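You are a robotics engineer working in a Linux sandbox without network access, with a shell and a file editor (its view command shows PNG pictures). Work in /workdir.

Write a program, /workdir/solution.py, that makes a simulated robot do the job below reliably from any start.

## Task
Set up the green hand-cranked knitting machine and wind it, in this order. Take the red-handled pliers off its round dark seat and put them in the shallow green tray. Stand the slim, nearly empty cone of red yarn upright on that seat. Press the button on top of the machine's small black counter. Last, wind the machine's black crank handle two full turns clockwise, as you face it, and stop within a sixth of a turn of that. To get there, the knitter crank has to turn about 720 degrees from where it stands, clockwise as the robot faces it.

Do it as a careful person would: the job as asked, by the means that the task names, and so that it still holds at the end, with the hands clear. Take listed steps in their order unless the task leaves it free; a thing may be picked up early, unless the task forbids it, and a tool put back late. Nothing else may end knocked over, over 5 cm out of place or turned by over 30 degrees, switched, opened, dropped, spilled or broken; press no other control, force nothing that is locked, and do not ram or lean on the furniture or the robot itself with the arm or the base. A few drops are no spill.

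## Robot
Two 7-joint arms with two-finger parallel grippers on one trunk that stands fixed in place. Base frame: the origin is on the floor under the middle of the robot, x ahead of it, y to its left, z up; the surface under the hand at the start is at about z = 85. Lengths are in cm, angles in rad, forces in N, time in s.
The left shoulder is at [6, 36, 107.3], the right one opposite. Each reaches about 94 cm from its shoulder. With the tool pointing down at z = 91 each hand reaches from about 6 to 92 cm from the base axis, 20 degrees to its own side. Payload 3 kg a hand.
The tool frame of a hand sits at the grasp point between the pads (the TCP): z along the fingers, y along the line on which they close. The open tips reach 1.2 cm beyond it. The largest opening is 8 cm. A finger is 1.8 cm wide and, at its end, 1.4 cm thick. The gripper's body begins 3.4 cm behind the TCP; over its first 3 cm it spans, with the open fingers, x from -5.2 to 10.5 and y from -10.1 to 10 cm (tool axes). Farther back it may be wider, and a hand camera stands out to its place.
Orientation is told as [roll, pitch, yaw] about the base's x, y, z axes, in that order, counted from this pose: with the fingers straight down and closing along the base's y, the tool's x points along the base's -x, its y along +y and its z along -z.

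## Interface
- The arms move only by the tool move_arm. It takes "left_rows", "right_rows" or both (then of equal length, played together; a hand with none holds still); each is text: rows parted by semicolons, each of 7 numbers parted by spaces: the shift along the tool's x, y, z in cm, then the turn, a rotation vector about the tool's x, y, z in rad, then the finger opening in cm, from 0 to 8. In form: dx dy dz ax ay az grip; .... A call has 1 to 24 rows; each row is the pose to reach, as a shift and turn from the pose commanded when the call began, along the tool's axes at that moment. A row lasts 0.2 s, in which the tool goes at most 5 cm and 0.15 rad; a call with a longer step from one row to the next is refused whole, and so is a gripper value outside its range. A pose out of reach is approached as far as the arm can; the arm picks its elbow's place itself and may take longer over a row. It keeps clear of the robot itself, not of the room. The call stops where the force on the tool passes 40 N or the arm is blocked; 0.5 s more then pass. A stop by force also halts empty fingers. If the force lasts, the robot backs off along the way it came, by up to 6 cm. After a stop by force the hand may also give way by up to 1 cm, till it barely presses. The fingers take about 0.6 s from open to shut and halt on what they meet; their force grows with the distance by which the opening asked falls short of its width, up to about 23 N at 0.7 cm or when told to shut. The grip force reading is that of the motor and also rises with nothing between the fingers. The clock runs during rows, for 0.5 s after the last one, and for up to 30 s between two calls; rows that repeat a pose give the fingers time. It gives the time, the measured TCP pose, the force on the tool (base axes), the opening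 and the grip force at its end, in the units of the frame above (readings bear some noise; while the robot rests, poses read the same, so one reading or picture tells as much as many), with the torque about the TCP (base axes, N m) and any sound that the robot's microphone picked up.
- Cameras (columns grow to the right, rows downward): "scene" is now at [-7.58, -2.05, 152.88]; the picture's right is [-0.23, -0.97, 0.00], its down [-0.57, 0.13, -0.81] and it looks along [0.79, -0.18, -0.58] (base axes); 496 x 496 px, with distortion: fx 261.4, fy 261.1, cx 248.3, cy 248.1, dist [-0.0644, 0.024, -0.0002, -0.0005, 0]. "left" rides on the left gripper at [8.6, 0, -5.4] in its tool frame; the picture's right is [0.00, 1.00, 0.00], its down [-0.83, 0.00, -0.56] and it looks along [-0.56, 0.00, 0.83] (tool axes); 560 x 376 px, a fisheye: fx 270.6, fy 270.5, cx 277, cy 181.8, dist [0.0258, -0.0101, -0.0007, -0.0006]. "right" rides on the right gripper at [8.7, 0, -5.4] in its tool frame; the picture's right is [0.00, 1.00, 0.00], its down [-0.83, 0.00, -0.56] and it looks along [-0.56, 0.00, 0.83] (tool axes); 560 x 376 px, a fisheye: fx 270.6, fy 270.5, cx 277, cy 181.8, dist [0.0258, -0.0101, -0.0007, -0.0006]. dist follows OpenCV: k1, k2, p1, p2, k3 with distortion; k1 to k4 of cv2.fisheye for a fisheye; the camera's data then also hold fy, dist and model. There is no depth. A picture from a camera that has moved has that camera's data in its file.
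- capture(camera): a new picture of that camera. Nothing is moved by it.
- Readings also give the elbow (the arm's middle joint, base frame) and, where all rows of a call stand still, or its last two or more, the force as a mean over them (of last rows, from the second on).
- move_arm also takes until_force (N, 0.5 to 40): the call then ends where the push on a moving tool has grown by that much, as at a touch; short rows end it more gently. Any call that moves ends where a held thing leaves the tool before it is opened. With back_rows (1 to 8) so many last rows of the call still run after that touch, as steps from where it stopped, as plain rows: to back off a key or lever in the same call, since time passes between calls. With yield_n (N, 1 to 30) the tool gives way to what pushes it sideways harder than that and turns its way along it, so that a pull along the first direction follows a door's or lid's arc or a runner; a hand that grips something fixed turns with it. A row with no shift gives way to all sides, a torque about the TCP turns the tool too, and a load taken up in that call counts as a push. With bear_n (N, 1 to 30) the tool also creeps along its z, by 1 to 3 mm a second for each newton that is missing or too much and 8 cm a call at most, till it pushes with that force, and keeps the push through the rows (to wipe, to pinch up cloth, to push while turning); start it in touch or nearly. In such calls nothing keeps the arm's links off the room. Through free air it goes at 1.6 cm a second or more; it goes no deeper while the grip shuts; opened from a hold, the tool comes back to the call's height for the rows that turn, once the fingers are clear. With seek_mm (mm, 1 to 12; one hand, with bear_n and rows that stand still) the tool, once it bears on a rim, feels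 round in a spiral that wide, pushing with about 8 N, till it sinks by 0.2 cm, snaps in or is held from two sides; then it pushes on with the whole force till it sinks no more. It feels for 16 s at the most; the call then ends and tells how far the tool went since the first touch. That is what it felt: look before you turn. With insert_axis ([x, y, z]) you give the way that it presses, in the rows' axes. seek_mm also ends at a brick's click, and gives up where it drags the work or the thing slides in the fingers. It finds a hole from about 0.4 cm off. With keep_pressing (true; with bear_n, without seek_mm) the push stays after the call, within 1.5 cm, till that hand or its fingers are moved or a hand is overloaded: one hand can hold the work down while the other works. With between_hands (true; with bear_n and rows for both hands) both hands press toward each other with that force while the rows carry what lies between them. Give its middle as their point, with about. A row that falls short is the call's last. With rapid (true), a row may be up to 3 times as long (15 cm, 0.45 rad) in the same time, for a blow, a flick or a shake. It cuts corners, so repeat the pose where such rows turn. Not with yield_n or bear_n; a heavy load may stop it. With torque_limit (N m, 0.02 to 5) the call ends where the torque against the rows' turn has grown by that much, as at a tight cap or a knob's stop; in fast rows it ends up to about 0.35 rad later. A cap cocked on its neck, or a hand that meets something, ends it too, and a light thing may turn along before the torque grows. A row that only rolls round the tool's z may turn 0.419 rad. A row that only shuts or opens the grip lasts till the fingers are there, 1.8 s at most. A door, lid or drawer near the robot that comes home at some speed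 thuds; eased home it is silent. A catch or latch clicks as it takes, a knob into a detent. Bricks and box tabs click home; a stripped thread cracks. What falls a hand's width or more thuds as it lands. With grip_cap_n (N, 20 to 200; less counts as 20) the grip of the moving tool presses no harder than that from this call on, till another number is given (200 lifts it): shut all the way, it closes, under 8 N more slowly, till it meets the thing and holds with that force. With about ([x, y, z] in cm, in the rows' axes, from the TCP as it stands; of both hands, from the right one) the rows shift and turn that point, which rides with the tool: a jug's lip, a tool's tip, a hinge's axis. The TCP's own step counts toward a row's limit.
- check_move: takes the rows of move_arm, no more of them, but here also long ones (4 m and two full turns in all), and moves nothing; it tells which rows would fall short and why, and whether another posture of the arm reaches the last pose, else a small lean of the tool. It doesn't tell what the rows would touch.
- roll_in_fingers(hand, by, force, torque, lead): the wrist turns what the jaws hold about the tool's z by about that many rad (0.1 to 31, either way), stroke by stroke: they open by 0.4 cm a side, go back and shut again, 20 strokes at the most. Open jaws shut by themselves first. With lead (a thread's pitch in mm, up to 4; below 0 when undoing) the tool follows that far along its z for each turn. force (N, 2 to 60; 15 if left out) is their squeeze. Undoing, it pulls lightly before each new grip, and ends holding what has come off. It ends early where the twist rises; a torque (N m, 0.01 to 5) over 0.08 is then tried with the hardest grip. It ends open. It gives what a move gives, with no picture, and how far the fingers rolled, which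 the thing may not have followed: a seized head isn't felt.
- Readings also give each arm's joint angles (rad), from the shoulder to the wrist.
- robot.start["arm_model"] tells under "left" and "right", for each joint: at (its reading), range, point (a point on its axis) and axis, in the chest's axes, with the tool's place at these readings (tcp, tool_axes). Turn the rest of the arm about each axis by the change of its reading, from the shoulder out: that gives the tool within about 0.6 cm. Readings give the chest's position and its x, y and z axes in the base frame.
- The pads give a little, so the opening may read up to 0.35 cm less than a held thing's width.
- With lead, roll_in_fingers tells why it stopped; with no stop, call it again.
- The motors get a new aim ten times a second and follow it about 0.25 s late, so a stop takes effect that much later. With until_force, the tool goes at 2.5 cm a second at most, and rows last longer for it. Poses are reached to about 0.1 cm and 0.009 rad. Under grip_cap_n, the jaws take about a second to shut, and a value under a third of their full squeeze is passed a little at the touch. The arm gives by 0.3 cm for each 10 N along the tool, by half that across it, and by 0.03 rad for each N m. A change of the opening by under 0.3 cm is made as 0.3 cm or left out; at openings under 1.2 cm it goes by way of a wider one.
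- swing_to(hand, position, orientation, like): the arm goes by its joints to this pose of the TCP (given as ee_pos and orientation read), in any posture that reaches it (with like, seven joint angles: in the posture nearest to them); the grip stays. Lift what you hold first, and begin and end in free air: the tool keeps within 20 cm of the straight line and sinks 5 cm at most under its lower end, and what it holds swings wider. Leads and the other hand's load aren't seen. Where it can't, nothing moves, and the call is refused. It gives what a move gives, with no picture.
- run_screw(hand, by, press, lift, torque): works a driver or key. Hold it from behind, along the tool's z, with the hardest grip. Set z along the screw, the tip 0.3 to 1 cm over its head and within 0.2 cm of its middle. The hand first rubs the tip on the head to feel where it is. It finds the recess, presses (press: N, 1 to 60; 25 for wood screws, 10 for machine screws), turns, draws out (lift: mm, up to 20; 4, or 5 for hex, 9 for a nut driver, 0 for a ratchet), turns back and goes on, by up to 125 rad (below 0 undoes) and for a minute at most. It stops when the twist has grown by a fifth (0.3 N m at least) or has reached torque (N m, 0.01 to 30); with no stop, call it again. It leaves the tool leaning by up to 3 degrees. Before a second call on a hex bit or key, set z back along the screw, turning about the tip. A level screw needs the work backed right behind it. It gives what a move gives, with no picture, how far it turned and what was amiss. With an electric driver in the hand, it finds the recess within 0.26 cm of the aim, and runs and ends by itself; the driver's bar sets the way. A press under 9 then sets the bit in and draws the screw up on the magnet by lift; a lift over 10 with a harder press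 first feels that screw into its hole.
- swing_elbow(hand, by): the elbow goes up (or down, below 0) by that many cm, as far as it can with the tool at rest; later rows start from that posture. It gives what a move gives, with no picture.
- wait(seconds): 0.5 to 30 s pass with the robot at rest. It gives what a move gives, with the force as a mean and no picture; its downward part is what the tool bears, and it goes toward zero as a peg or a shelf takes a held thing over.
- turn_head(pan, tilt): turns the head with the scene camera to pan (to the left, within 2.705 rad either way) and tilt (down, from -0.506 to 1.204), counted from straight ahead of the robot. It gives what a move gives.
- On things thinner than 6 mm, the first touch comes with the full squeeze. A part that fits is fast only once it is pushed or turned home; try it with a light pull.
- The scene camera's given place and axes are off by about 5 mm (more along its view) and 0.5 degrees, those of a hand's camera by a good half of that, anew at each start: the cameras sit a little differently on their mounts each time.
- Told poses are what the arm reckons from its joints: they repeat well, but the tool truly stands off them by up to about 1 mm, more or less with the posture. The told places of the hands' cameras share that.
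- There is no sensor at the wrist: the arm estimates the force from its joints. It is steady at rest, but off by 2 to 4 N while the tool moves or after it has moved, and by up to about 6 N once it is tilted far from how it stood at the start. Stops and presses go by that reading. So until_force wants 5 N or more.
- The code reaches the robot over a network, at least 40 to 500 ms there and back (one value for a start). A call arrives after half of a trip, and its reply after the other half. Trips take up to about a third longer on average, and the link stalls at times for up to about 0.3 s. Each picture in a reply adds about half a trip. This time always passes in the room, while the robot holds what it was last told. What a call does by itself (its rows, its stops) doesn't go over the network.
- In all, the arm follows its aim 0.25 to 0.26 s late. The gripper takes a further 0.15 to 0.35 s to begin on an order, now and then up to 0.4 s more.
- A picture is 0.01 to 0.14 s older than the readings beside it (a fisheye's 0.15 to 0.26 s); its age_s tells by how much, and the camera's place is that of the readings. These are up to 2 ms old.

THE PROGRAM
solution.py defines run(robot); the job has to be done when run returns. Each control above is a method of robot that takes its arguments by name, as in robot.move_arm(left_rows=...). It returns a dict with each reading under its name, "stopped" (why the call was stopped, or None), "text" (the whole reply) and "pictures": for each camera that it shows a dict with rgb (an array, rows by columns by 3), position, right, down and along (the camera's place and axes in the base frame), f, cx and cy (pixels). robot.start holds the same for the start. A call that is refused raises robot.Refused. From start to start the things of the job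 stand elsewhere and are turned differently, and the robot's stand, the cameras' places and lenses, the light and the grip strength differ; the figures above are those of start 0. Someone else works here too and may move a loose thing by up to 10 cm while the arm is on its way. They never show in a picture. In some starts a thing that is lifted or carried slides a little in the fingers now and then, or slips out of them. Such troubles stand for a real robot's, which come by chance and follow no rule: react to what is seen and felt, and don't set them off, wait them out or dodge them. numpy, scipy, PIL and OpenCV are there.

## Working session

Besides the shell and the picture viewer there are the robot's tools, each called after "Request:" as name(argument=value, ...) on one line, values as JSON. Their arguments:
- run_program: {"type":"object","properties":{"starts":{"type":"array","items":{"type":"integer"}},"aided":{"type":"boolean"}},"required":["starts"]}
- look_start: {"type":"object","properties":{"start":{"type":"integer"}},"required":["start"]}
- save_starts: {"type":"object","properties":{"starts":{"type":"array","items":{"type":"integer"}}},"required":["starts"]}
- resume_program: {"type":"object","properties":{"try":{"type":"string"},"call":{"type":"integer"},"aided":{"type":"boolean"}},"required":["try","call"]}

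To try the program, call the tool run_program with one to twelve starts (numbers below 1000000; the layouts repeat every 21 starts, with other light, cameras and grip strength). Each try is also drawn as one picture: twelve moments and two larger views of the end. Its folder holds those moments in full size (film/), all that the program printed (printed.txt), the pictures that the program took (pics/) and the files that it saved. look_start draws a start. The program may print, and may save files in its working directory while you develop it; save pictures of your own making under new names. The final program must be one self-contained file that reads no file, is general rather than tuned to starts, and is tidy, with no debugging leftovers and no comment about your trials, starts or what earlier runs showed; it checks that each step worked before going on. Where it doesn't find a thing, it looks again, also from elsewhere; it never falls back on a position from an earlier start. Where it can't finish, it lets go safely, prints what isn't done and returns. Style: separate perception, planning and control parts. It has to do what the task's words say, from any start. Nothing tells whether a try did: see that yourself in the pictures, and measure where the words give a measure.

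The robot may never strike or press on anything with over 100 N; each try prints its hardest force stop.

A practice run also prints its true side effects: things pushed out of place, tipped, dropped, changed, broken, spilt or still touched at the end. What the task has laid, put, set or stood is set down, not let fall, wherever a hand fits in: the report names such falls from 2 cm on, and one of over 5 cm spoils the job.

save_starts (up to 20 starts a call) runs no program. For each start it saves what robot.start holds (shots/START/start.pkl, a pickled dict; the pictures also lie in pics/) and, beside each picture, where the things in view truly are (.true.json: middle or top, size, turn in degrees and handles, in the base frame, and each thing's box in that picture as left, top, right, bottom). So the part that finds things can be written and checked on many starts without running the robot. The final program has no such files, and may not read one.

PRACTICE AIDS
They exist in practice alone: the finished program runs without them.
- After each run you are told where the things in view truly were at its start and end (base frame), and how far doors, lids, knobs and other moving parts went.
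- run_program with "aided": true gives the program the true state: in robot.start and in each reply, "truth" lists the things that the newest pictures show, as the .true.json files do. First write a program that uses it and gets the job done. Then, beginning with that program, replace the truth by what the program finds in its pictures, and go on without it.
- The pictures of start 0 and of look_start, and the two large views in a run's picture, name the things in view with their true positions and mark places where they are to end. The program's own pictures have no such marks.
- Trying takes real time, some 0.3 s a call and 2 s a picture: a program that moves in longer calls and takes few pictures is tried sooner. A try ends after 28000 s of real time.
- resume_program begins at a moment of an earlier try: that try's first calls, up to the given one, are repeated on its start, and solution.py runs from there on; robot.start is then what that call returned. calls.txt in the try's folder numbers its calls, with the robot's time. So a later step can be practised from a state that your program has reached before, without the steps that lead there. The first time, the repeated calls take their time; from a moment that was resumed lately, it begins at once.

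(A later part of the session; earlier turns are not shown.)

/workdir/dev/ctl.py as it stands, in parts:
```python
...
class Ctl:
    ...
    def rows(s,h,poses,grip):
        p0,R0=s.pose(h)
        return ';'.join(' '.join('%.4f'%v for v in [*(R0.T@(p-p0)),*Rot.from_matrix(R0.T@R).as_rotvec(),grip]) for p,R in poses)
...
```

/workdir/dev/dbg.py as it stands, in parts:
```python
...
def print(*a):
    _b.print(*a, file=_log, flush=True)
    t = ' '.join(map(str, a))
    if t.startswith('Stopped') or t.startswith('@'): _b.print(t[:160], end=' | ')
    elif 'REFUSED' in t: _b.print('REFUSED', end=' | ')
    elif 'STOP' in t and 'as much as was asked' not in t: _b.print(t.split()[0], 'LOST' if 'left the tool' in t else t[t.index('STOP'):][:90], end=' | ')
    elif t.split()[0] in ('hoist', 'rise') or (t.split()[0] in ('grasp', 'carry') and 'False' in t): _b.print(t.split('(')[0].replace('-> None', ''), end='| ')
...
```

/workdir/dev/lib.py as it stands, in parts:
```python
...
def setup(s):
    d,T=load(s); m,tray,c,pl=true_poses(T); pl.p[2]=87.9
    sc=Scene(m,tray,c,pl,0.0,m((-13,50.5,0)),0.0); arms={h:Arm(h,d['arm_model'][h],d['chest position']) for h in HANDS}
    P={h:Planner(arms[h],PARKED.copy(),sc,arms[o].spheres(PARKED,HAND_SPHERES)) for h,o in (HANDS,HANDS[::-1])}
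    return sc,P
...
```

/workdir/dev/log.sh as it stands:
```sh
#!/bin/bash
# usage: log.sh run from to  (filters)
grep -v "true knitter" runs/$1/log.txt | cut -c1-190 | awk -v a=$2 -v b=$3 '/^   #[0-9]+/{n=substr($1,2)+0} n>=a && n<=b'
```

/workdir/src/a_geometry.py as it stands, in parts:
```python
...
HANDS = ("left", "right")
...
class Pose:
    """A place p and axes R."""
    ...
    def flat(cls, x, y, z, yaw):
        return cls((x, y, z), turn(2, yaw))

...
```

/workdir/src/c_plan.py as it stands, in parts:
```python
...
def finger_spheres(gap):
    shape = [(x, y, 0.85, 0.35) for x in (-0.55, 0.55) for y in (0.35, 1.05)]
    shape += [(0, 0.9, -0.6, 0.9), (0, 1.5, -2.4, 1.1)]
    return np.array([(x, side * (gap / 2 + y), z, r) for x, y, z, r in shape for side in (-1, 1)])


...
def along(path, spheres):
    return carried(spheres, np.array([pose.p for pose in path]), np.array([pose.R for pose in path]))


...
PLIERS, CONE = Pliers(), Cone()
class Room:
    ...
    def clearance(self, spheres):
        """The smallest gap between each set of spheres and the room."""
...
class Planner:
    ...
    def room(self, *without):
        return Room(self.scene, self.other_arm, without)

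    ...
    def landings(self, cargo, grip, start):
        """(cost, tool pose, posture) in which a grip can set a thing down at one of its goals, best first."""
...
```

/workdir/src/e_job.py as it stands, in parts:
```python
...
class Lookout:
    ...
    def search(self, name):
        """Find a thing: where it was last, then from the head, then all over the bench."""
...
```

```bash
cd /workdir && cat src/e_job.py
```

```text
# =============================================================================
# The job
# =============================================================================

class Lookout:
    """Keeps the scene up to date, and moves head and hands to where they can see."""
    HEAD_AIMS = ((0.0, 0.72), (0.5, 0.72), (-0.5, 0.72), (0.0, 0.5), (0.0, 0.95))
    # Places in the machine's axes from which the hands' cameras cover the bench.
    SEARCH_SPOTS = ((-5, 0, 2), (-32, 22, 0), (-32, -8, 0), (-32, -38, 0), (0, 24, 0))

    def __init__(self, body, mover, scene):
        self.body, self.mover, self.scene = body, mover, scene
        self.forget_pliers()

    def forget_pliers(self):
        """The pliers may have moved: earlier pictures of them no longer count."""
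        self.sightings, self.pliers_known = [], False

    def spot(self, name, view):
        """Look for the tray, cone or pliers in a picture; note its pose and tell whether that is now known."""
        scene = self.scene
        if name == "pliers":
            return self.spot_pliers(view)
        if name == "tray":
            pose = scene.tray and find_tray(view, scene.tray) or find_tray(view)
        else:
            pose = find_cone(view, scene.machine)
        if pose:
            setattr(scene, name, pose)
        return pose is not None

    def spot_pliers(self, view):
        """Where the pliers may be propped up on something, it takes pictures from two places to know them."""
        scene = self.scene
        found = self.pliers_known and track_pliers(view, scene.pliers, scene.spread, scene.cone)
        if not found:
            found = find_pliers(view, scene.machine, scene.tray, scene.cone, scene.pliers)
            if found is None:
                return False
            others = [other for other in self.sightings if other.agrees(found)]
            self.sightings = others + [found] * (view.tool is not None)
            self.pliers_known = view.tool is not None and surely_level(found, scene.machine, scene.tray)
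            others = sorted((other for other in others if other.parallax(found) > 0.2), key=found.parallax)
            if others and view.tool is not None and not self.pliers_known:
                found = fit_leaning_pliers([found, *others[-2:]])
                self.pliers_known = found.convinces(0.6)
        scene.pliers, scene.spread = found.pose, found.spread
        return self.pliers_known

    def overviews(self):
        for pan, tilt in self.HEAD_AIMS:
            yield self.body.look_round(pan, tilt)

    def close_views(self, point, count=3, distance=28):
        """Pictures of a point by the hands' cameras, each from another place."""
        options = [(cost, hand, posture) for hand in HANDS
                   for cost, posture in self.mover.planner(hand).viewpoints(point, distance)]
        visited = []
        for _, hand, posture in sorted(options, key=lambda option: option[0]):
            eye = self.body.arms[hand].tool(posture)(CAMERA_PLACE)
            if len(visited) < count and all(np.linalg.norm(eye - place) > 8 for place in visited):
                visited.append(eye)
                if self.mover.go(hand, posture):
                    yield self.body.look(hand)

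    def survey(self):
        """Find everything that the job needs, first from the head, then the machine from close by."""
        scene = self.scene
        for view in self.overviews():
            scene.machine = scene.machine or find_machine(view)
            if scene.winder is None:
                scene.winder = find_winder(view)
            if scene.machine and all([getattr(scene, name) or self.spot(name, view) for name in ("cone", "tray")]):
                scene.crank = find_crank(view, scene.machine) or 0.0
                if scene.winder is not None:
                    break
        if scene.machine is None:
            raise Unfinished("the knitting machine is not to be seen")
        self.search("cone")
        self.search("tray")
        for view in self.close_views(scene.machine((-3, -3, 2)), 4):
            if self.refine_machine(view):
                self.spot("pliers", view)
                break
        else:
            raise Unfinished("the machine's seat cannot be made out from close by")
        if not self.pliers_known:
            self.search("pliers")

    def refine_machine(self, view):
        scene = self.scene
        machine = refine_machine(view, scene.machine, cone_cover(scene.cone) + pliers_cover(scene.pliers))
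        scene.machine = machine or scene.machine
        return machine is not None

    def tray_unmoved(self, view):
        """Whether a picture, even of a part of the tray only, agrees with its noted pose."""
        noted = self.scene.tray
        tray = find_tray(view, noted)
        return tray is not None and tray.distance(noted) < 2.0 and tray.angle(noted) < 0.12

    def inspect(self, name):
        """Look from close by at the place where a thing was last."""
        pose = getattr(self.scene, name)
        point, distance = (pose(8 * Z), 30) if name == "cone" else (pose.p + 2 * Z, 28)
        return any(self.spot(name, view) for view in self.close_views(point, 3, distance))

    def search(self, name):
        """Find a thing: where it was last, then from the head, then all over the bench."""
        if getattr(self.scene, name) and self.inspect(name):
            return
        for hand in HANDS:
            self.mover.park(hand)
        sweep = (view for spot in self.SEARCH_SPOTS for view in self.close_views(self.scene.machine(spot), 1, 36))
        for view in itertools.chain(self.overviews(), sweep):
            before = getattr(self.scene, name)
            self.spot(name, view)
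            if getattr(self.scene, name) is not before and self.inspect(name):
                return
        raise Unfinished(f"the {name} cannot be found")

    def crank(self, view, near):
        """Note the crank's angle, in the turn that is nearest to a given one; tell whether it was seen."""
        angle = find_crank(view, self.scene.machine)
        if angle is not None:
            self.scene.crank = near + wrap(angle - near)
        return angle is not None


class Job:
    """The steps of the job. Each one checks its outcome, tries again, and raises Unfinished at last."""
    ATTEMPTS = 8
    WINDING = 4 * np.pi
    EMPTY = 0.6  # shut fingers that read less than this hold nothing

    def __init__(self, robot):
        self.scene, self.body = Scene(), Body(robot)
        self.mover = Mover(self.body, self.scene)
        self.lookout = Lookout(self.body, self.mover, self.scene)
        self.fallen = False  # whether the thing being moved was last let fall, not set down

    def steps(self):
        return [("look over the bench", self.prepare),
                ("put the pliers in the tray", lambda: self.bring(PLIERS)),
                ("stand the cone on the seat", lambda: self.bring(CONE)),
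                ("press the counter's button", self.press_button),
                ("wind the crank two turns", self.wind),
                ("check that everything is still in place", self.check)]

    def prepare(self):
        self.mover.fold_arms()
        self.lookout.survey()

    # ---- pliers and cone

    def bring(self, cargo):
        """Set a thing down in its place, and see that it is there. One that falls into place is set down anew."""
        self.fallen = False
        for attempt in range(self.ATTEMPTS):
            plan = self.plan_for(cargo, attempt)
            landed = plan is not None and self.handle(cargo, *plan)
            self.review(cargo, plan and plan[0], landed)
            if cargo.arrived(self.scene) and not (self.fallen and plan and attempt < self.ATTEMPTS - 1):
                return
        raise Unfinished(f"the {cargo.name} could not be put in place")

    def plan_for(self, cargo, attempt):
        """How to carry a thing to its place; pliers too far off for a good grip are first drawn nearer."""
        plan = self.mover.best_plan(lambda planner: planner.transfer(cargo), attempt)
        if cargo is PLIERS and not cargo.arrived(self.scene):
            if plan is None or (attempt == 0 and np.hypot(*plan[2].hold.p[:2]) > 1.5):
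                return self.mover.best_plan(Planner.drag, attempt) or plan
        return plan

    def review(self, cargo, hand, landed):
        """See where a thing is after a go at it; where that is not as expected, look more closely."""
        lookout, scene = self.lookout, self.scene
        view = hand and self.body.look(hand)
        seen = view and lookout.spot(cargo.name, view) and landed == cargo.arrived(scene)
        if cargo is PLIERS and scene.pliers.distance(scene.tray) < 24:
            if not (seen and landed and lookout.tray_unmoved(view)):
                lookout.search("tray")
        if not seen:
            lookout.search(cargo.name)

    def handle(self, cargo, hand, posture, grip, slide=None):
        """Take a thing and carry it, or slide it along a path; tells whether it was set down in its place."""
        body, landed = self.body, False
        body.set_fingers(hand, OPEN)
        if not self.mover.go(hand, posture):
            return False
        if self.grasp(hand, cargo, grip):
            if slide:
                body.follow(hand, [body.tool(hand) * pose for pose in slide])
            elif self.holds(hand, grip):
                landed, grip = self.carry(hand, cargo, grip)
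                if not landed and body.held_width(hand) > self.EMPTY:
                    body.lower(hand, self.resting_under(hand, grip) * grip.hold)
                self.fallen = body.held_width(hand) < self.EMPTY
            setattr(self.scene, cargo.name, self.resting_under(hand, grip))
        self.let_go(hand, cargo, grip)
        return landed and not self.fallen

    def grasp(self, hand, cargo, grip):
        """Come at a thing in stages, looking at each, and shut the fingers; False if it is not as planned."""
        body = self.body
        tool = getattr(self.scene, cargo.name) * grip.reach
        for stage in range(2):
            body.reach(hand, cargo.stations(tool)[stage])
            if not self.lookout.spot(cargo.name, body.look(hand)):
                return False
            expected, tool = tool, getattr(self.scene, cargo.name) * grip.reach
            if tool.distance(expected) > 2.0 or tool.angle(expected) > 0.2:
                return False
        self.lookout.forget_pliers()
        body.set_fingers(hand, grip.opening)
        body.reach(hand, tool, 0.5, until_force=7)
        if body.tool(hand).distance(tool) > 0.6:
            return False
        body.set_fingers(hand, 0.0)
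        return body.held_width(hand) > self.EMPTY

    def holds(self, hand, grip):
        width = self.body.held_width(hand)
        return width > self.EMPTY and abs(width - grip.width) < 1.2

    def carry(self, hand, cargo, grip):
        """Take what the hand holds to its place and set it down; gives whether it got there, and the grip."""
        body = self.body
        for attempt in range(6):
            planner = self.mover.planner(hand, attempt)
            legs = planner.delivery(cargo, grip, body.tool(hand))
            if legs is None:
                if not self.hoist(hand, cargo, grip, planner):
                    break
            elif cargo is PLIERS:
                if not (body.follow(hand, legs[0]) and body.follow(hand, legs[1]) and self.holds(hand, grip)):
                    break
                if self.land_pliers(hand, legs[2][-1]):
                    return True, grip
                if not self.holds(hand, grip):
                    break
                self.sight_tray(hand)
            else:
                steady = self.convey_cone(hand, *legs[:2])
                grip, shift = self.seen_grip(hand, grip)
                if not self.holds(hand, grip):
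                    break
                if steady and shift < 0.9:
                    body.lower(hand, legs[2][-1])
                    return True, grip
        return False, grip

    def land_pliers(self, hand, tool):
        """Lower the pliers into the tray, if that is where it was; tells whether they got down to its floor."""
        if not self.lookout.tray_unmoved(self.body.look(hand)):
            return False
        self.body.lower(hand, tool)
        return self.body.tool(hand).p[2] < tool.p[2] + 1.3

    def sight_tray(self, hand):
        """Find the tray anew from higher up, with the pliers in hand."""
        for height in (17, 25):
            self.mover.rise(hand, BENCH_Z + height - self.body.tool(hand).p[2])
            if self.lookout.spot("tray", self.body.look(hand)):
                return
        any(self.lookout.spot("tray", view) for view in self.lookout.overviews())

    def convey_cone(self, hand, up, across):
        """Carry the cone in short stretches, for as long as its taper does not tell of a slip."""
        body = self.body
        width = body.held_width(hand)
        stretches = [up] + [across[i:i + 4] for i in range(0, len(across), 4)]
        return all(body.follow(hand, stretch) and abs(body.held_width(hand) - width) < 0.15 for stretch in stretches)

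    def seen_grip(self, hand, grip):
        """The grip on the cone as the hand's camera shows it, and how far that moves the cone's foot."""
        if self.body.held_width(hand) < self.EMPTY:
            return grip, 0.0
        view = self.body.look(hand)
        assumed = view.tool * grip.hold.inverse()
        cone = find_held_cone(view, assumed)
        if cone is None:
            return grip, 0.0
        return replace(grip, hold=cone.inverse() * view.tool), cone.distance(assumed)

    def hoist(self, hand, cargo, grip, planner):
        """Swing a thing to over its place, where the arm cannot go there on a level path."""
        landings = planner.landings(cargo, grip, self.body.tool(hand))
        if not landings:
            return False
        self.mover.rise(hand, 10)
        return self.mover.travel(hand, landings[0][2], grip.load, (cargo.name,)) and self.holds(hand, grip)

    def resting_under(self, hand, grip):
        """The pose that the thing in hand has once it is lowered straight onto what is under it."""
        pose = self.body.tool(hand) * grip.hold.inverse()
        spheres = carried(grip.shape, pose.p, pose.R)
        level = surface_under(pose.p, self.scene.machine, self.scene.tray)
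        return pose.moved((level - (spheres[:, 2] - spheres[:, 3]).min()) * Z)

    def let_go(self, hand, cargo, grip):
        """Open and withdraw; fingers that have lost the thing withdraw first, so as not to stir it."""
        body = self.body
        if body.opening[hand] == 0 and body.gap(hand) > self.EMPTY:
            body.set_fingers(hand, grip.release)
        way_out = cargo.approach(body.tool(hand))[-2::-1]
        if self.mover.planner(hand).room(cargo.name).clearance(along(way_out, HAND_SPHERES)).min() > 0:
            body.follow(hand, way_out)
        else:
            self.mover.rise(hand, 10)
        body.set_fingers(hand, OPEN)

    # ---- button

    def press_button(self):
        body, planned = self.body, self.scene.machine(BUTTON)
        for attempt in range(4):
            plan = self.mover.best_plan(lambda planner: planner.press(planned), attempt)
            if plan is None:
                continue
            hand, posture, tool = plan
            body.set_fingers(hand, OPEN)
            if not self.mover.go(hand, posture):
                continue
            body.reach(hand, tool.moved(9 * Z))
            button = find_button(body.look(hand), self.scene.machine)
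            if button is not None:
                tool = tool.moved((button - planned) / 2)
            body.set_fingers(hand, 0.0)
            body.reach(hand, tool.moved(0.6 * Z), 1.5, until_force=8)
            clicked = body.push_down(hand, 1.8, 30)
            body.reach(hand, tool.moved(9 * Z))
            if clicked:
                return
        raise Unfinished("the button did not click")

    # ---- crank

    def wind(self):
        body, scene, goal = self.body, self.scene, None
        for attempt in range(self.ATTEMPTS):
            remaining = self.WINDING if goal is None else goal - scene.crank
            for span in remaining / np.array([1, 2, 4]):
                if plan := self.mover.best_plan(lambda planner: planner.winding(scene.crank, span), attempt):
                    break
            else:
                continue
            hand, posture, fork = plan
            body.set_fingers(hand, Fork.GAP)
            if not self.mover.go(hand, posture):
                continue
            expected = scene.crank
            body.reach(hand, fork.waiting(expected))
            if not self.lookout.crank(body.look(hand), expected):
                continue
            if goal is None:
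                goal = scene.crank + self.WINDING
            if abs(scene.crank - expected) < 0.3:
                self.turn_crank(hand, fork, goal if span == remaining else scene.crank + span)
            if goal - scene.crank < 0.35:
                return
        raise Unfinished("the crank could not be wound all the way")

    def turn_crank(self, hand, fork, stop):
        """Wind toward an angle, stroke by stroke, for as long as the handle is seen to come along."""
        body, scene = self.body, self.scene
        if body.follow(hand, fork.entry(scene.crank), until_force=8):
            for start, end in fork.strokes(scene.crank, stop):
                if body.follow(hand, fork.reset(body.tool(hand), start, end)):
                    body.follow(hand, fork.stroke(start, end))
                scene.crank = (start + end) / 2
                if not self.lookout.crank(body.look(hand), scene.crank) or abs(scene.crank - end) > 0.3:
                    break
        body.follow(hand, fork.exit(body.tool(hand)))
        self.lookout.crank(body.look(hand), scene.crank)

    # ---- the end

    def check(self):
        """Look the bench over once more, and put back what has left its place."""
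        for cargo in (PLIERS, CONE):
            self.clear_hands()
            put = getattr(self.scene, cargo.name)
            view = self.body.look_round(bearing(put.p), 0.72)
            self.lookout.spot(cargo.name, view)
            if getattr(self.scene, cargo.name).distance(put) > 4:
                self.lookout.search(cargo.name)
                if not cargo.arrived(self.scene):
                    self.bring(cargo)

    def clear_hands(self):
        for hand in HANDS:
            self.mover.park(hand)


def run(robot):
    job = Job(robot)
    steps = job.steps()
    for number, (_, step) in enumerate(steps):
        try:
            step()
        except (Unfinished, robot.Refused) as reason:
            print(f"Stopped: {reason}. Not done: " + "; ".join(name for name, _ in steps[number:]) + ".")
            break
    if job.scene.machine is not None:
        job.clear_hands()
```

View /workdir/start0/pics/000_scene.png

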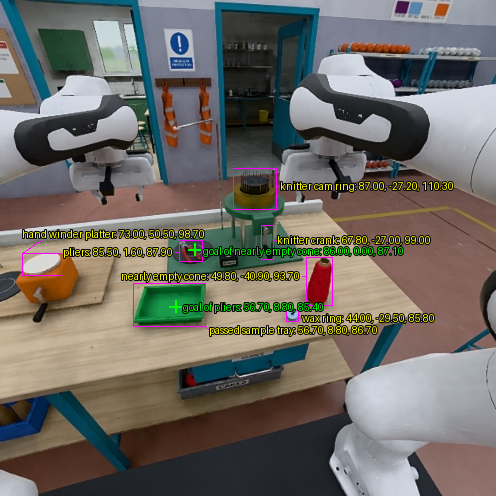

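```bash
cd /workdir && ls runs | tail -20 && grep -n "^@" runs/010_start5/log.txt runs/010_start9/log.txt runs/010_start14/log.txt && grep -v "true knitter" runs/010_start5/log.txt | tail -60 | cut -c1-170 | grep -v swing_to | head -50
```

```text
008_start4
008_start7
009_start16
009_start18
009_start19
009_start21
009_start23
009_start26
009_start27
009_start29
009_start3
009_start30
009_start31
009_start32
010_start11
010_start14
010_start17
010_start2
010_start5
010_start9
runs/010_start5/log.txt:134:@drop 0 n81 at [-0. -0.  1.] tilt 1 spr 0.00
runs/010_start5/log.txt:226:@ok 0/6 0/6 -3/3 [-0.6  0.2  1.2] t1
runs/010_start5/log.txt:257:@drop 1 n151 at [-13.  13.   1.] tilt 1 spr 0.01
runs/010_start5/log.txt:287:@ok 0/8 [0.2 1.2 1.2] t1
runs/010_start5/log.txt:318:@drop 2 n186 at [-10.  13.   2.] tilt 28 spr 0.17
runs/010_start5/log.txt:548:@ok 0/8 -4/3 0/8 0/8 0/8 0/8 [-0.4 -0.1  1.2] t179
runs/010_start5/log.txt:579:@drop 3 n343 at [-4. 10.  1.] tilt 179 spr 0.01
runs/010_start5/log.txt:660:@FAIL  the pliers could not be put in place
runs/010_start9/log.txt:98:@drop 0 n63 at [-10. -15.   1.] tilt 179 spr 0.00
runs/010_start9/log.txt:157:@ok -0/8 0/8 [-1.1  0.3  1.2] t179
runs/010_start9/log.txt:192:@drop 1 n120 at [ 4. -2.  3.] tilt 165 spr 0.03
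runs/010_start9/log.txt:273:@FAIL  the pliers could not be put in place
runs/010_start14/log.txt:113:@drop 0 n70 at [12.  5.  4.] tilt 22 spr 0.05
runs/010_start14/log.txt:153:@ok -2/8 [-1.1  0.8  1.2] t1
runs/010_start14/log.txt:183:@drop 1 n109 at [14.  7.  3.] tilt 16 spr 0.01
runs/010_start14/log.txt:246:@ok 0/8 0/8 [-0.9 -0.2  1.2] t1
runs/010_start14/log.txt:276:@drop 2 n161 at [-1. -1.  1.] tilt 1 spr 0.00
runs/010_start14/log.txt:308:@ok 0/6 [-0.8 -0.2  1.2] t1
runs/010_start14/log.txt:338:@drop 3 n197 at [9. 1. 4.] tilt 1 spr 0.02
runs/010_start14/log.txt:370:@ok 5/6 [-1.4  0.7  2.5] t10
   #353 capture left
spot tray True [45.86 38.   85.  ] rpy [  0.   0. 133.] 
search tray -> None (0.3s)
   #355 capture left
spot pliers True [40.79 26.96 85.8 ] rpy [  0.   0. -36.] spread 0.00
search pliers -> None (0.4s)
best_plan  4 -> None (2.2s)
best_plan  4 -> None (7.8s)
   #357 capture left
spot tray True [45.86 37.91 85.  ] rpy [  0.   0. 133.] 
search tray -> None (0.3s)
   #359 capture left
spot pliers True [40.79 26.97 85.8 ] rpy [  0.   0. -36.] spread 0.00
search pliers -> None (0.4s)
best_plan  5 -> None (2.2s)
best_plan  5 -> None (7.8s)
   #361 capture left
spot tray True [45.86 37.91 85.  ] rpy [  0.   0. 133.] 
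search tray -> None (0.3s)
   #363 capture left
spot pliers True [40.73 27.   85.8 ] rpy [  0.   0. -36.] spread 0.00
search pliers -> None (0.4s)
best_plan  6 -> None (2.2s)
best_plan  6 -> None (7.9s)
   #365 capture left
spot tray True [45.86 37.91 85.  ] rpy [  0.   0. 133.] 
search tray -> None (0.3s)
   #367 capture left
spot pliers True [40.74 27.02 85.8 ] rpy [  0.   0. -36.] spread 0.01
search pliers -> None (0.4s)
best_plan  7 -> None (2.2s)
best_plan  7 -> None (7.9s)
   #369 capture left
spot tray True [45.86 37.91 85.  ] rpy [  0.   0. 133.] 
search tray -> None (0.3s)
   #371 capture left
spot pliers True [40.68 27.   85.8 ] rpy [  0.   0. -36.] spread 0.00
search pliers -> None (0.4s)
best_plan  8 -> None (2.3s)
best_plan  8 -> None (7.6s)
   #373 capture left
spot tray True [45.91 37.91 85.  ] rpy [  0.   0. 133.] 
search tray -> None (0.3s)
   #375 capture left
spot pliers True [40.69 27.02 85.8 ] rpy [  0.   0. -36.] spread 0.00
search pliers -> None (0.4s)
@FAIL  the pliers could not be put in place
```

```bash
cd /workdir && dev/log.sh 010_start9 100 140 | grep -v swing_to | cut -c1-170 | head -60
```

```text
   #102 move_arm r n=1 t=168.6 p=[35.04, 31.52, 98.73] o=[-0.002, 0.001, 0.384] F=[-1.2, 0.9, -0.2] gap=8.01/0.0
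   #103 capture right
spot pliers True [35.62 31.47 86.2 ] rpy [   0.    0. -158.] spread 0.00
   #104 move_arm r n=4 t=170.2 p=[35.48, 31.45, 90.93] o=[0.005, 0.0, 0.375] F=[0.6, 0.0, -0.2] gap=8.01/0.0
   #105 capture right
spot pliers True [35.62 31.52 86.2 ] rpy [   0.    0. -158.] spread 0.00
   #106 move_arm r n=2 t=171.7 p=[35.42, 31.4, 90.87] o=[0.003, 0.002, 0.375] F=[1.6, 1.3, -0.1] gap=6.2/0.1
   #107 move_arm r n=9 t=174.1 p=[35.51, 31.46, 86.75] o=[0.0, -0.005, 0.384] F=[-0.5, -0.5, 1.4] gap=6.2/0.1
   #108 move_arm r n=2 t=176.0 p=[35.51, 31.46, 86.76] o=[-0.002, -0.005, 0.384] F=[-0.3, -0.8, 1.6] gap=4.99/35.8
grasp right pliers  -> True (0.1s)
   #109 move_arm r n=4 t=177.3 p=[35.5, 31.49, 93.5] o=[-0.002, -0.005, 0.384] F=[0.1, 0.1, -3.2] gap=4.99/35.5
   #110 move_arm r n=6 t=179.2 p=[42.0, 34.31, 93.44] o=[0.0, -0.006, -0.183] F=[0.4, 0.5, -1.5] gap=4.99/36.7
   #111 move_arm r n=7 t=182.3 p=[36.58, 31.92, 93.45] o=[0.0, -0.006, -0.183] F=[1.1, 0.9, 1.1] gap=0.0/28.6
   #112 move_arm r n=6 t=184.1 p=[36.55, 31.85, 105.43] o=[0.0, -0.006, -0.183] F=[0.9, 1.9, 0.3] gap=0.0/28.2
   #113 move_arm r n=2 t=185.7 p=[36.55, 31.85, 105.44] o=[0.0, -0.006, -0.183] F=[1.0, 1.7, 0.2] gap=7.99/0.2
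let_go right pliers  -> None (0.0s)
   #114 capture right
      true pliers [40.6, 33.3, 88.0] 169.0 165
spot pliers False [42.15 33.96 86.2 ] rpy [  0.   0. 171.] spread 0.06
   #118 capture left
spot tray True [36.22 31.23 85.  ] rpy [ 0.  0. 48.] 
search tray -> None (0.3s)
   #120 capture left
spot pliers True [41.59 34.04 86.63] rpy [  1.  16. 169.] spread 0.03
search pliers -> None (0.8s)
@drop 1 n120 at [ 4. -2.  3.] tilt 165 spr 0.03
best_plan  1 -> None (0.3s)
best_plan  1 -> None (9.2s)
   #122 capture left
spot tray True [36.22 31.28 85.  ] rpy [ 0.  0. 49.] 
search tray -> None (0.3s)
   #124 capture left
spot pliers True [41.34 34.04 86.63] rpy [  1.  16. 169.] spread 0.03
search pliers -> None (0.3s)
best_plan  2 -> None (0.4s)
best_plan  2 -> None (9.3s)
   #126 capture left
spot tray True [36.12 31.28 85.  ] rpy [ 0.  0. 49.] 
search tray -> None (0.3s)
   #128 capture left
spot pliers True [41.32 34.06 86.63] rpy [  1.  16. 169.] spread 0.03
search pliers -> None (0.3s)
best_plan  3 -> None (0.4s)
best_plan  3 -> None (8.8s)
   #130 capture left
spot tray True [36.12 31.23 85.  ] rpy [ 0.  0. 49.] 
search tray -> None (0.3s)
   #132 capture left
spot pliers True [41.22 34.09 86.63] rpy [  1.  16. 169.] spread 0.03
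search pliers -> None (0.3s)
best_plan  4 -> None (0.4s)
best_plan  4 -> None (8.6s)
   #134 capture left
spot tray True [36.12 31.33 85.  ] rpy [ 0.  0. 49.] 
search tray -> None (0.3s)
   #136 capture left
spot pliers True [41.45 34.01 86.63] rpy [  1.  16. 169.] spread 0.03
search pliers -> None (0.3s)
best_plan  5 -> None (0.3s)
best_plan  5 -> None (7.8s)
```

```bash
cd /workdir && for r in 010_start9 010_start5 010_start14; do grep -E "refine_machine|spot cone" runs/$r/log.txt | head -4; done; cat > dev/pl3.py <<'P'
exec(open('/workdir/dev/lib.py').read())
def ypr(p,r): return Pose(p,Rotation.from_euler('xyz',np.radians(r)).as_matrix())
def why(s,tray,pl,spread=0.0,hand=None):
    sc,P=setup(s); sc.tray=tray; sc.pliers=pl; sc.spread=spread
    for h in HANDS:
        p=P[h]; room=p.room()
        costs,grips=zip(*PLIERS.grips(sc))
        fingers=np.vstack([along([pl*g.reach],finger_spheres(g.opening)) for g in grips]); cl=room.clearance(fingers)
        import collections
        best=collections.defaultdict(lambda:-9)
        for g,c in zip(grips,cl): k=(round(g.hold.p[0]/1.5)*1.5,round(g.opening,1),round(g.hold.p[1])); best[k]=max(best[k],round(c,2))
        if h=='left': print(dict(best))
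        picks=p.picks(PLIERS); print(h,len(picks),[(round(c,1),g.hold.p.round(1),len(p.landings(PLIERS,g,pl*g.reach))) for c,_,g in picks[:3]])
if __name__=='__main__':
    why(9,Pose.flat(36.2,31.25,85,np.radians(49)),ypr([41.34,34.04,86.63],[1,16,169]),0.03)
    why(5,Pose.flat(45.86,37.91,85,np.radians(133)),ypr([40.73,27,85.8],[0,0,-36]))
P
python dev/pl3.py
```

```text
spot cone True mid [37.89  5.27 93.7 ] tilt 0 to 0 
spot cone True mid [38.37  4.72 93.7 ] tilt 0 to 0 
refine_machine  -> (True, '[75.6  4.6 85. ] rpy [ 0.  0. -0.]') (0.1s)
spot cone True mid [60.89 -4.92 93.7 ] tilt 0 to 0 
spot cone True mid [60.52 -5.23 93.7 ] tilt 0 to 0 
refine_machine  -> (True, '[81.18 -4.64 85.  ] rpy [0. 0. 0.]') (0.1s)
spot cone True mid [57.31 -8.54 93.7 ] tilt 0 to 0 
spot cone True mid [56.19 -8.28 93.7 ] tilt 0 to 0 
refine_machine  -> (True, '[80.95  0.3  85.  ] rpy [0. 0. 0.]') (0.1s)
{(0.0, np.float64(8.0), 0): np.float64(-0.67), (0.0, np.float64(6.3), 0): np.float64(0.04), (-1.5, np.float64(8.0), 0): np.float64(-0.83), (-3.0, np.float64(8.0), 0): np.float64(-0.89), (-1.5, np.float64(6.7), 0): np.float64(-0.78), (-3.0, np.float64(6.7), 0): np.float64(-0.8), (6.0, np.float64(5.6), 0): np.float64(-0.46), (4.5, np.float64(5.6), 0): np.float64(0.07), (6.0, np.float64(3.7), 0): np.float64(-0.23), (4.5, np.float64(3.7), 0): np.float64(0.07), (-4.5, np.float64(8.0), 0): np.float64(-0.12), (-4.5, np.float64(7.1), 0): np.float64(-0.46), (7.5, np.float64(5.7), 0): np.float64(-0.93), (6.0, np.float64(5.7), 0): np.float64(-0.34), (7.5, np.float64(3.8), 0): np.float64(-1.19), (6.0, np.float64(3.8), 0): np.float64(-0.34), (-3.0, np.float64(2.7), 2): np.float64(-0.8), (-4.5, np.float64(2.7), 2): np.float64(-0.85), (-3.0, np.float64(2.7), -2): np.float64(-0.84), (-4.5, np.float64(2.7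), -2): np.float64(-0.96), (-6.0, np.float64(2.6), 2): np.float64(-0.52), (-7.5, np.float64(2.6), 2): np.float64(-0.44), (-6.0, np.float64(2.6), -2): np.float64(-0.59), (-7.5, np.float64(2.6), -2): np.float64(-0.59)}
left 25 [(np.float64(6.3), array([4.7, 0. , 1.1]), 5), (np.float64(6.4), array([4.6, 0. , 1.1]), 4), (np.float64(6.4), array([4.8, 0. , 1. ]), 6)]
right 25 [(np.float64(5.6), array([4.8, 0. , 1. ]), 6), (np.float64(5.6), array([4.8, 0. , 1. ]), 6), (np.float64(6.1), array([4.8, 0. , 1.3]), 6)]
{(0.0, np.float64(8.0), 0): np.float64(-0.9), (0.0, np.float64(6.2), 0): np.float64(-1.17), (-1.5, np.float64(8.0), 0): np.float64(-0.96), (-3.0, np.float64(8.0), 0): np.float64(-0.95), (-1.5, np.float64(6.5), 0): np.float64(-0.97), (-3.0, np.float64(6.5), 0): np.float64(-0.93), (6.0, np.float64(5.6), 0): np.float64(-0.92), (4.5, np.float64(5.6), 0): np.float64(-0.95), (6.0, np.float64(3.7), 0): np.float64(-0.98), (4.5, np.float64(3.7), 0): np.float64(-0.9), (-4.5, np.float64(8.0), 0): np.float64(-0.96), (-4.5, np.float64(6.8), 0): np.float64(-0.59), (7.5, np.float64(5.6), 0): np.float64(-0.91), (7.5, np.float64(3.7), 0): np.float64(-0.94), (-3.0, np.float64(2.7), 2): np.float64(-0.79), (-4.5, np.float64(2.7), 2): np.float64(-0.74), (-3.0, np.float64(2.7), -2): np.float64(0.2), (-4.5, np.float64(2.7), -2): np.float64(0.2), (-6.0, np.float64(2.6), 2): np.float64(-0.23), (-7.5, np.float64(2.6), 2): np.float64(-0.2), (-6.0, np.float64(2.6), -2): np.float64(0.2), (-7.5, np.float64(2.6), -2): np.float64(0.2)}
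left 25 [(np.float64(8.6), array([-3.2, -2.1,  0.9]), 2), (np.float64(8.6), array([-3.2, -2.1,  0.9]), 2), (np.float64(8.6), array([-3.3, -2.1,  0.9]), 2)]
right 25 [(np.float64(7.9), array([-3.5, -2. ,  0.6]), 0), (np.float64(8.0), array([-3.6, -2. ,  0.7]), 0), (np.float64(8.1), array([-3.4, -2.1,  0.8]), 0)]
```

```bash
cd /workdir && dev/log.sh 010_start14 196 222 | grep -v swing_to | cut -c1-170 | head -60; ls runs/010_start9/pics | grep -c png; grep -c capture runs/010_start9/log.txt; grep capture runs/010_start9/log.txt | awk '{print NR, $1, $3}' | sed -n 14,26p | tr '\n' ';'; ls runs/010_start9/pics | grep png | sed -n 14,30p | tr '\n' ' '
```

```text
   #197 capture left
spot pliers True [51.58 23.01 88.5 ] rpy [-11.   2. 170.] spread 0.02
search pliers -> None (0.9s)
@drop 3 n197 at [9. 1. 4.] tilt 1 spr 0.02
best_plan  1 -> ('left', array([ 0.16, -0.23,  0.13,  2.49,  0.04,  0.95,  0.07]), ['grip [4.92 0.   0.05] op 5.6 w 2.4']) (1.3s)
   #199 move_arm l n=1 t=379.1 p=[47.19, 23.86, 100.28] o=[0.007, 0.077, -0.174] F=[0.6, 0.4, 1.4] gap=7.99/0.2
   #200 capture left
spot pliers True [51.87 22.96 88.5 ] rpy [-11.   2. 170.] spread 0.03
   #201 move_arm l n=5 t=381.7 p=[47.14, 23.7, 92.26] o=[-0.002, 0.079, -0.174] F=[0.7, -0.4, 0.2] gap=7.99/0.0
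   #202 capture left
spot pliers True [52.62 22.86 88.5 ] rpy [-11.   2. 170.] spread 0.06
   #203 move_arm l n=2 t=384.2 p=[47.16, 23.69, 92.3] o=[-0.002, 0.077, -0.174] F=[0.5, -0.3, 0.3] gap=5.61/0.0
   #204 move_arm l n=9 t=387.0 p=[47.78, 23.74, 88.27] o=[-0.002, 0.077, -0.174] F=[-0.1, 0.3, 1.2] gap=5.61/0.1
   #205 move_arm l n=2 t=389.4 p=[47.76, 23.73, 88.26] o=[-0.002, 0.077, -0.174] F=[-0.3, 0.4, 1.3] gap=1.42/29.1
grasp left pliers  -> True (0.1s)
   #206 move_arm l n=4 t=391.2 p=[47.73, 23.76, 93.32] o=[-0.002, 0.08, -0.176] F=[-0.1, -0.4, -2.1] gap=1.42/29.2
   #207 move_arm l n=6 t=393.3 p=[37.67, 24.31, 93.33] o=[0.003, 0.098, -0.147] F=[0.8, -1.0, -2.2] gap=1.42/29.0
   #208 capture left
      true pliers [41.3, 24.5, 94.2] 172.0 3
tray_unmoved  -> True (0.0s)
   #209 move_arm l n=6 t=397.2 p=[37.63, 24.39, 87.67] o=[-0.005, 0.105, -0.138] F=[0.5, -1.9, -1.4] gap=1.39/29.0
   #210 move_arm l n=12 t=399.5 p=[37.65, 24.33, 86.92] o=[-0.005, 0.101, -0.138] F=[1.8, -0.6, -1.2] gap=1.29/28.8 STOP stopped in row 6 (left hand): the force on the to
   #211 move_arm l n=8 t=400.9 p=[37.63, 24.33, 86.92] o=[0.0, 0.106, -0.138] F=[0.7, -0.4, -1.6] gap=1.25/29.0 STOP stopped in row 3 (left hand): the force on the tool c
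land_pliers left  -> True (0.0s)
carry left pliers  -> True (0.1s)
   #212 move_arm l n=2 t=402.6 p=[37.65, 24.33, 86.94] o=[0.0, 0.106, -0.138] F=[0.7, -0.5, 0.6] gap=3.86/0.1
   #213 move_arm l n=6 t=404.8 p=[38.24, 24.24, 98.87] o=[-0.002, 0.105, -0.138] F=[0.8, -1.5, -1.1] gap=3.86/0.1
   #214 move_arm l n=2 t=407.1 p=[38.24, 24.23, 98.86] o=[-0.002, 0.106, -0.138] F=[0.6, -1.3, -1.0] gap=7.99/0.0
let_go left pliers  -> None (0.0s)
   #215 capture left
      true pliers [41.3, 24.5, 87.5] 172.0 10
      true passed sample tray [42.5, 23.5, 86.7] -8.0 0
spot pliers True [42.2  23.65 86.2 ] rpy [  0.   0. 172.] spread 0.04
tray_unmoved  -> True (0.0s)
@ok 5/6 [-1.4  0.7  2.5] t10
46
43
14 #67 left;15 #69 left;16 #75 left;17 #77 left;18 #79 left;19 #83 left;20 #85 left;21 #90 left;22 #97 left;23 #103 right;24 #105 right;25 #114 right;26 #118 left;072_right.png 077_left.png 079_left.png 084_left.png 086_left.png 094_left.png 096_left.png 098_left.png 103_left.png 105_left.png 111_left.png 119_left.png 127_right.png 129_right.png 139_right.png 144_left.png 146_left.png 
```

```bash
cd /workdir && sed -n 130,548p runs/010_start5/log.txt | grep -E "true p|best_plan|grasp|carry|^@|spot pliers" | sed 's/array([^)]*), //' | cut -c1-110
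```

```text
spot pliers True [45.24 32.86 86.2 ] rpy [  0.   0. -34.] spread 0.00
@drop 0 n81 at [-0. -0.  1.] tilt 1 spr 0.00
best_plan  1 -> ('left', ['grip [ 0.35 -0.1   1.26] op 6.2 w 4.9']) (1.7s)
spot pliers True [45.04 32.86 86.2 ] rpy [  0.   0. -34.] spread 0.01
spot pliers True [45.19 32.88 86.2 ] rpy [  0.   0. -34.] spread 0.00
grasp left pliers  -> True (0.2s)
carry left pliers  -> False (0.1s)
      true pliers [44.9, 33.2, 86.2] -35.0 1
      true passed sample tray [44.3, 33.7, 86.7] 123.0 0
spot pliers True [45.51 33.4  86.2 ] rpy [  0.   0. -34.] spread 0.00
spot pliers True [45.71 33.45 86.2 ] rpy [  0.   0. -35.] spread 0.00
best_plan  2 -> ('left', ['grip [ 0.35 -0.1   1.26] op 6.2 w 4.9']) (2.8s)
spot pliers True [45.48 33.45 86.2 ] rpy [  0.   0. -35.] spread 0.02
spot pliers True [45.46 33.51 86.2 ] rpy [  0.   0. -35.] spread 0.02
grasp left pliers  -> True (0.2s)
carry left pliers  -> False (0.1s)
      true pliers [45.3, 33.8, 86.2] -35.0 1
      true passed sample tray [44.5, 34.0, 86.7] 123.0 0
spot pliers True [46.07 33.99 86.2 ] rpy [  0.   0. -36.] spread 0.00
spot pliers True [46.04 34.09 86.2 ] rpy [  0.   0. -36.] spread 0.01
best_plan  3 -> ('left', ['grip [-3.41 -2.16  0.98] op 2.7 w 1.4']) (1.8s)
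spot pliers True [46.04 33.89 86.2 ] rpy [  0.   0. -36.] spread 0.01
spot pliers True [46.07 34.02 86.2 ] rpy [  0.   0. -35.] spread 0.01
grasp left pliers  -> True (0.1s)
      true pliers [45.0, 33.2, 92.9] -33.0 1
      true passed sample tray [44.5, 33.6, 86.7] 123.0 0
carry left pliers  -> True (0.1s)
      true pliers [45.0, 33.1, 86.2] -34.0 1
spot pliers True [45.78 33.34 86.2 ] rpy [  0.   0. -35.] spread 0.01
@ok 0/6 0/6 -3/3 [-0.6  0.2  1.2] t1
best_plan  2 -> ('left', ['grip [ 0.27 -0.1   1.22] op 6.2 w 4.9']) (2.5s)
spot pliers True [45.58 33.34 86.2 ] rpy [  0.   0. -35.] spread 0.03
spot pliers True [45.81 33.38 86.2 ] rpy [  0.   0. -34.] spread 0.01
grasp left pliers  -> True (0.1s)
      true pliers [41.7, 15.9, 85.8] -53.0 1
      true passed sample tray [44.6, 34.3, 86.7] 123.0 0
spot pliers False [42.22 15.94 85.8 ] rpy [  0.   0. -53.] spread 0.00
spot pliers True [42.43 15.95 85.8 ] rpy [  0.   0. -53.] spread 0.01
@drop 1 n151 at [-13.  13.   1.] tilt 1 spr 0.01
best_plan  1 -> ('left', ['grip [0.2 0.  0.6] op 8.0 w 4.9']) (1.1s)
spot pliers True [42.33 15.92 85.8 ] rpy [  0.   0. -53.] spread 0.00
spot pliers True [42.36 15.95 85.8 ] rpy [  0.   0. -53.] spread 0.00
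grasp left pliers  -> True (0.1s)
      true pliers [43.5, 33.5, 93.0] -85.0 1
carry left pliers  -> True (0.1s)
      true pliers [43.7, 33.5, 86.2] -85.0 1
spot pliers True [44.23 33.14 86.2 ] rpy [  0.   0. -85.] spread 0.01
@ok 0/8 [0.2 1.2 1.2] t1
best_plan  2 -> ('left', ['grip [0.2 0.  0.6] op 6.2 w 4.9']) (0.9s)
spot pliers True [44.34 32.99 86.2 ] rpy [  0.   0. -84.] spread 0.00
spot pliers True [44.34 32.99 86.2 ] rpy [  0.   0. -84.] spread 0.01
grasp left pliers  -> True (0.1s)
      true pliers [39.9, 19.2, 87.5] -119.0 28
      true passed sample tray [44.6, 34.8, 86.7] 124.0 0
spot pliers False [40.5 18.3 85.8] rpy [   0.    0. -125.] spread 0.25
spot pliers True [40.83 18.2  88.05] rpy [ -20.   25. -123.] spread 0.17
@drop 2 n186 at [-10.  13.   2.] tilt 28 spr 0.17
best_plan  1 -> ('left', ['grip [0.2 0.  0. ] op 8.0 w 4.9']) (0.8s)
spot pliers True [40.64 18.33 88.05] rpy [ -20.   25. -127.] spread 0.17
spot pliers True [40.45 17.92 88.05] rpy [ -20.   25. -127.] spread 0.10
grasp left pliers  -> True (0.1s)
      true pliers [39.7, 20.2, 87.6] -140.0 44
      true passed sample tray [44.3, 36.0, 86.7] 128.0 0
spot pliers False [40.06 20.12 85.8 ] rpy [   0.    0. -140.] spread 0.00
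spot pliers False None spread 0.00
spot pliers False None spread 0.00
spot pliers False None spread 0.00
spot pliers False None spread 0.00
spot pliers False None spread 0.00
spot pliers False None spread 0.00
spot pliers False None spread 0.00
spot pliers False None spread 0.00
spot pliers False None spread 0.00
spot pliers True [39.85 19.95 85.59] rpy [ -43.   12. -143.] spread 0.04
spot pliers True [40.72 19.27 85.59] rpy [ -43.   12. -141.] spread 0.04
best_plan  2 -> ('left', ['grip [-3.81 -2.16  0.16] op 2.7 w 1.4']) (1.6s)
spot pliers True [39.85 19.87 86.05] rpy [ -34.   11. -143.] spread 0.00
spot pliers False [35.64 15.93 85.8 ] rpy [   0.    0. -139.] spread 0.00
grasp left pliers  -> False (1.3s)
spot pliers False [39.45 19.24 85.8 ] rpy [   0.    0. -140.] spread 0.00
spot pliers False None spread 0.00
spot pliers False None spread 0.00
spot pliers False None spread 0.00
spot pliers False None spread 0.00
spot pliers False None spread 0.00
spot pliers False None spread 0.00
spot pliers False None spread 0.00
spot pliers False None spread 0.00
spot pliers False None spread 0.00
spot pliers True [39.87 19.72 86.43] rpy [ -40.   12. -143.] spread 0.02
spot pliers True [40.76 19.56 86.43] rpy [ -40.   12. -140.] spread 0.01
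best_plan  3 -> ('left', ['grip [0.05 0.   1.  ] op 8.0 w 4.9']) (1.3s)
spot pliers True [41.1  20.31 86.43] rpy [ -40.   12. -142.] spread 0.03
spot pliers True [41.1  20.31 86.43] rpy [ -40.   12. -142.] spread 0.02
grasp left pliers  -> True (0.1s)
      true pliers [39.2, 21.1, 87.6] -147.0 38
      true passed sample tray [44.4, 35.9, 86.7] 129.0 0
spot pliers False [41.2  21.43 85.8 ] rpy [   0.    0. -148.] spread 0.09
spot pliers True [39.83 20.08 86.94] rpy [ -36.   15. -150.] spread 0.07
best_plan  4 -> ('left', ['grip [0.13 0.   0.67] op 8.0 w 4.9']) (2.0s)
spot pliers True [39.28 20.48 86.94] rpy [ -36.   15. -151.] spread 0.07
spot pliers True [39.25 20.48 86.94] rpy [ -36.   15. -151.] spread 0.05
grasp left pliers  -> True (0.1s)
      true pliers [38.6, 17.9, 85.8] 171.0 179
      true passed sample tray [44.3, 36.3, 86.7] 128.0 0
spot pliers False [38.34 18.63 85.8 ] rpy [  0.   0. 171.] spread 0.01
spot pliers True [38.79 18.19 85.8 ] rpy [  0.   0. 171.] spread 0.00
best_plan  5 -> ('left', ['grip [0.05 0.   0.7 ] op 8.0 w 4.9']) (1.0s)
spot pliers True [38.99 18.29 85.8 ] rpy [  0.   0. 171.] spread 0.00
      true pliers [40.0, 11.3, 85.8] 166.0 179
spot pliers False None spread 0.00
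grasp left pliers  -> False (0.4s)
spot pliers False [40.65 12.76 85.8 ] rpy [  0.   0. 179.] spread 0.47
spot pliers True [40.4  12.67 85.8 ] rpy [  0.   0. 179.] spread 0.46
best_plan  6 -> ('left', ['grip [0.13 0.   0.65] op 8.0 w 4.9']) (2.8s)
spot pliers True [39.95 13.34 85.8 ] rpy [  0.   0. 179.] spread 0.47
spot pliers True [40.05 13.29 85.8 ] rpy [  0.   0. 179.] spread 0.48
grasp left pliers  -> True (0.1s)
      true pliers [45.0, 35.7, 97.0] -78.0 176
carry left pliers  -> True (0.1s)
      true pliers [45.0, 35.7, 86.2] -78.0 179
      true passed sample tray [44.3, 36.5, 86.7] 128.0 0
spot pliers True [44.11 35.01 86.2 ] rpy [  0.   0. -78.] spread 0.00
@ok 0/8 -4/3 0/8 0/8 0/8 0/8 [-0.4 -0.1  1.2] t179
```

```bash
cd /workdir && dev/log.sh 010_start5 82 93 | cut -c1-170; grep -n winder runs/010_start5/*.txt | head -3; ls runs/010_start5
```

```text
   #82 swing_to l n=1 t=168.2 p=[46.05, 31.23, 99.35] o=[0.145, 0.206, -0.571] F=[1.9, -1.7, -0.4] gap=7.99/0.1 q=[-0.23 -0.28  0.42  2.55 -0.12  0.98 -0.34] d=0.03
   #83 move_arm l n=1 t=169.3 p=[46.05, 31.22, 99.24] o=[0.143, 0.204, -0.571] F=[1.4, -1.4, -0.2] gap=7.99/0.0
   #84 capture left
spot pliers True [45.04 32.86 86.2 ] rpy [  0.   0. -34.] spread 0.01
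   #85 move_arm l n=4 t=171.9 p=[45.33, 32.1, 91.4] o=[0.139, 0.213, -0.571] F=[2.3, -0.1, 0.8] gap=7.99/0.2
   #86 capture left
spot pliers True [45.19 32.88 86.2 ] rpy [  0.   0. -34.] spread 0.00
   #87 move_arm l n=2 t=174.4 p=[45.35, 32.09, 91.37] o=[0.139, 0.211, -0.571] F=[1.5, -0.4, 0.9] gap=6.19/0.0
   #88 move_arm l n=8 t=176.9 p=[45.44, 32.67, 87.46] o=[0.139, 0.211, -0.571] F=[1.7, -0.9, 0.9] gap=6.19/0.1
   #89 move_arm l n=2 t=179.2 p=[45.46, 32.65, 87.48] o=[0.145, 0.204, -0.569] F=[0.9, -1.3, 0.4] gap=4.66/28.2
grasp left pliers  -> True (0.2s)
   #90 move_arm l n=5 t=180.6 p=[45.43, 32.62, 90.03] o=[0.145, 0.202, -0.571] F=[1.1, -1.2, -0.3] gap=1.77/0.1 STOP stopped in row 2 (left hand): the held thing left the
carry left pliers  -> False (0.1s)
   #91 wait l n=1 t=182.2 p=[45.44, 32.63, 90.02] o=[0.145, 0.204, -0.571] F=[1.5, -1.2, -0.9] gap=0.0/21.9
   #92 move_arm l n=6 t=184.3 p=[45.96, 31.27, 101.84] o=[0.145, 0.204, -0.571] F=[2.1, -1.5, 0.2] gap=0.0/21.6
   #93 move_arm l n=2 t=186.3 p=[45.94, 31.27, 101.84] o=[0.145, 0.204, -0.571] F=[2.2, -1.2, 0.8] gap=7.96/0.0
let_go left pliers  -> None (0.0s)
calls.txt
film
film.png
log.txt
pics
printed.txt
solution.py
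```

```bash
cd /workdir && cat > dev/gr.py <<'P'
import re,glob,sys,numpy as np
from scipy.spatial.transform import Rotation
FD=np.diag([-1.,1,-1]); rows=[]
for f in sorted(sum([glob.glob(f'runs/{p}*/log.txt') for p in sys.argv[1:]],[])):
    L=open(f).read().split('\n')
    for i,l in enumerate(L):
        if re.match(r'grasp \w+ pliers.*True',l):
            m=[x for x in L[:i] if 'move_arm' in x][-1]
            p=eval(re.search(r'p=(\[.*?\])',m)[1]); o=eval(re.search(r'o=(\[.*?\])',m)[1]); gap=re.search(r'gap=([\d.]+)',m)[1]
            R=Rotation.from_euler('xyz',o).as_matrix()@FD
            j=next((k for k in range(i,len(L)) if L[k].startswith('let_go')),len(L)); seg='\n'.join(L[i:j])
            lost=re.search(r'n=(\d+) .* p=(\[.*?\]).*row (\d+).*left the',seg)
            rows.append((abs(np.degrees(np.arcsin(R[2,1]))),np.degrees(np.arcsin(abs(R[2,0]))),f[5:-8],p[2],gap,'LOST d=%.0f'%np.linalg.norm(np.array(eval(lost[2]))-p) if lost else ''))
n=0
for r in sorted(rows):
    if r[0]>1.5 or r[5]: print('roll %.0f pitch %.0f %s z %.2f gap %s %s'%r)
    else: n+=1
print(n,'others ok')
P
python dev/gr.py 00 01
```

```text
roll 0 pitch 0 010_start14 z 86.78 gap 4.92 LOST d=7
roll 0 pitch 17 010_start14 z 87.20 gap 4.88 LOST d=6
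roll 0 pitch 24 010_start9 z 86.53 gap 4.95 LOST d=7
roll 0 pitch 30 009_start3 z 88.69 gap 4.79 LOST d=22
roll 2 pitch 51 009_start18 z 89.11 gap 5.76 
roll 3 pitch 47 009_start3 z 88.97 gap 2.41 
roll 4 pitch 0 009_start30 z 88.89 gap 4.81 
roll 4 pitch 12 009_start26 z 88.95 gap 4.88 LOST d=35
roll 4 pitch 6 010_start17 z 86.71 gap 5.38 
roll 4 pitch 6 009_start31 z 88.88 gap 4.86 LOST d=5
roll 4 pitch 0 010_start9 z 88.89 gap 4.77 
roll 4 pitch 18 010_start5 z 87.20 gap 4.76 LOST d=6
roll 4 pitch 12 010_start5 z 88.88 gap 4.86 
roll 4 pitch 6 010_start2 z 87.17 gap 4.83 
roll 4 pitch 0 010_start11 z 86.70 gap 2.41 LOST d=26
roll 8 pitch 18 010_start14 z 89.31 gap 4.69 
roll 8 pitch 1 010_start17 z 89.72 gap 4.75 
roll 8 pitch 0 010_start14 z 89.36 gap 1.58 
roll 8 pitch 6 010_start5 z 87.41 gap 4.66 
roll 8 pitch 12 010_start5 z 87.42 gap 4.69 LOST d=3
roll 8 pitch 6 010_start5 z 87.23 gap 1.33 
roll 8 pitch 12 010_start5 z 87.48 gap 4.66 LOST d=3
roll 8 pitch 6 010_start2 z 89.46 gap 2.5 
roll 8 pitch 6 010_start5 z 87.23 gap 1.33 
roll 8 pitch 0 010_start11 z 89.18 gap 4.69 
roll 8 pitch 0 009_start32 z 89.23 gap 4.73 LOST d=39
42 others ok
```

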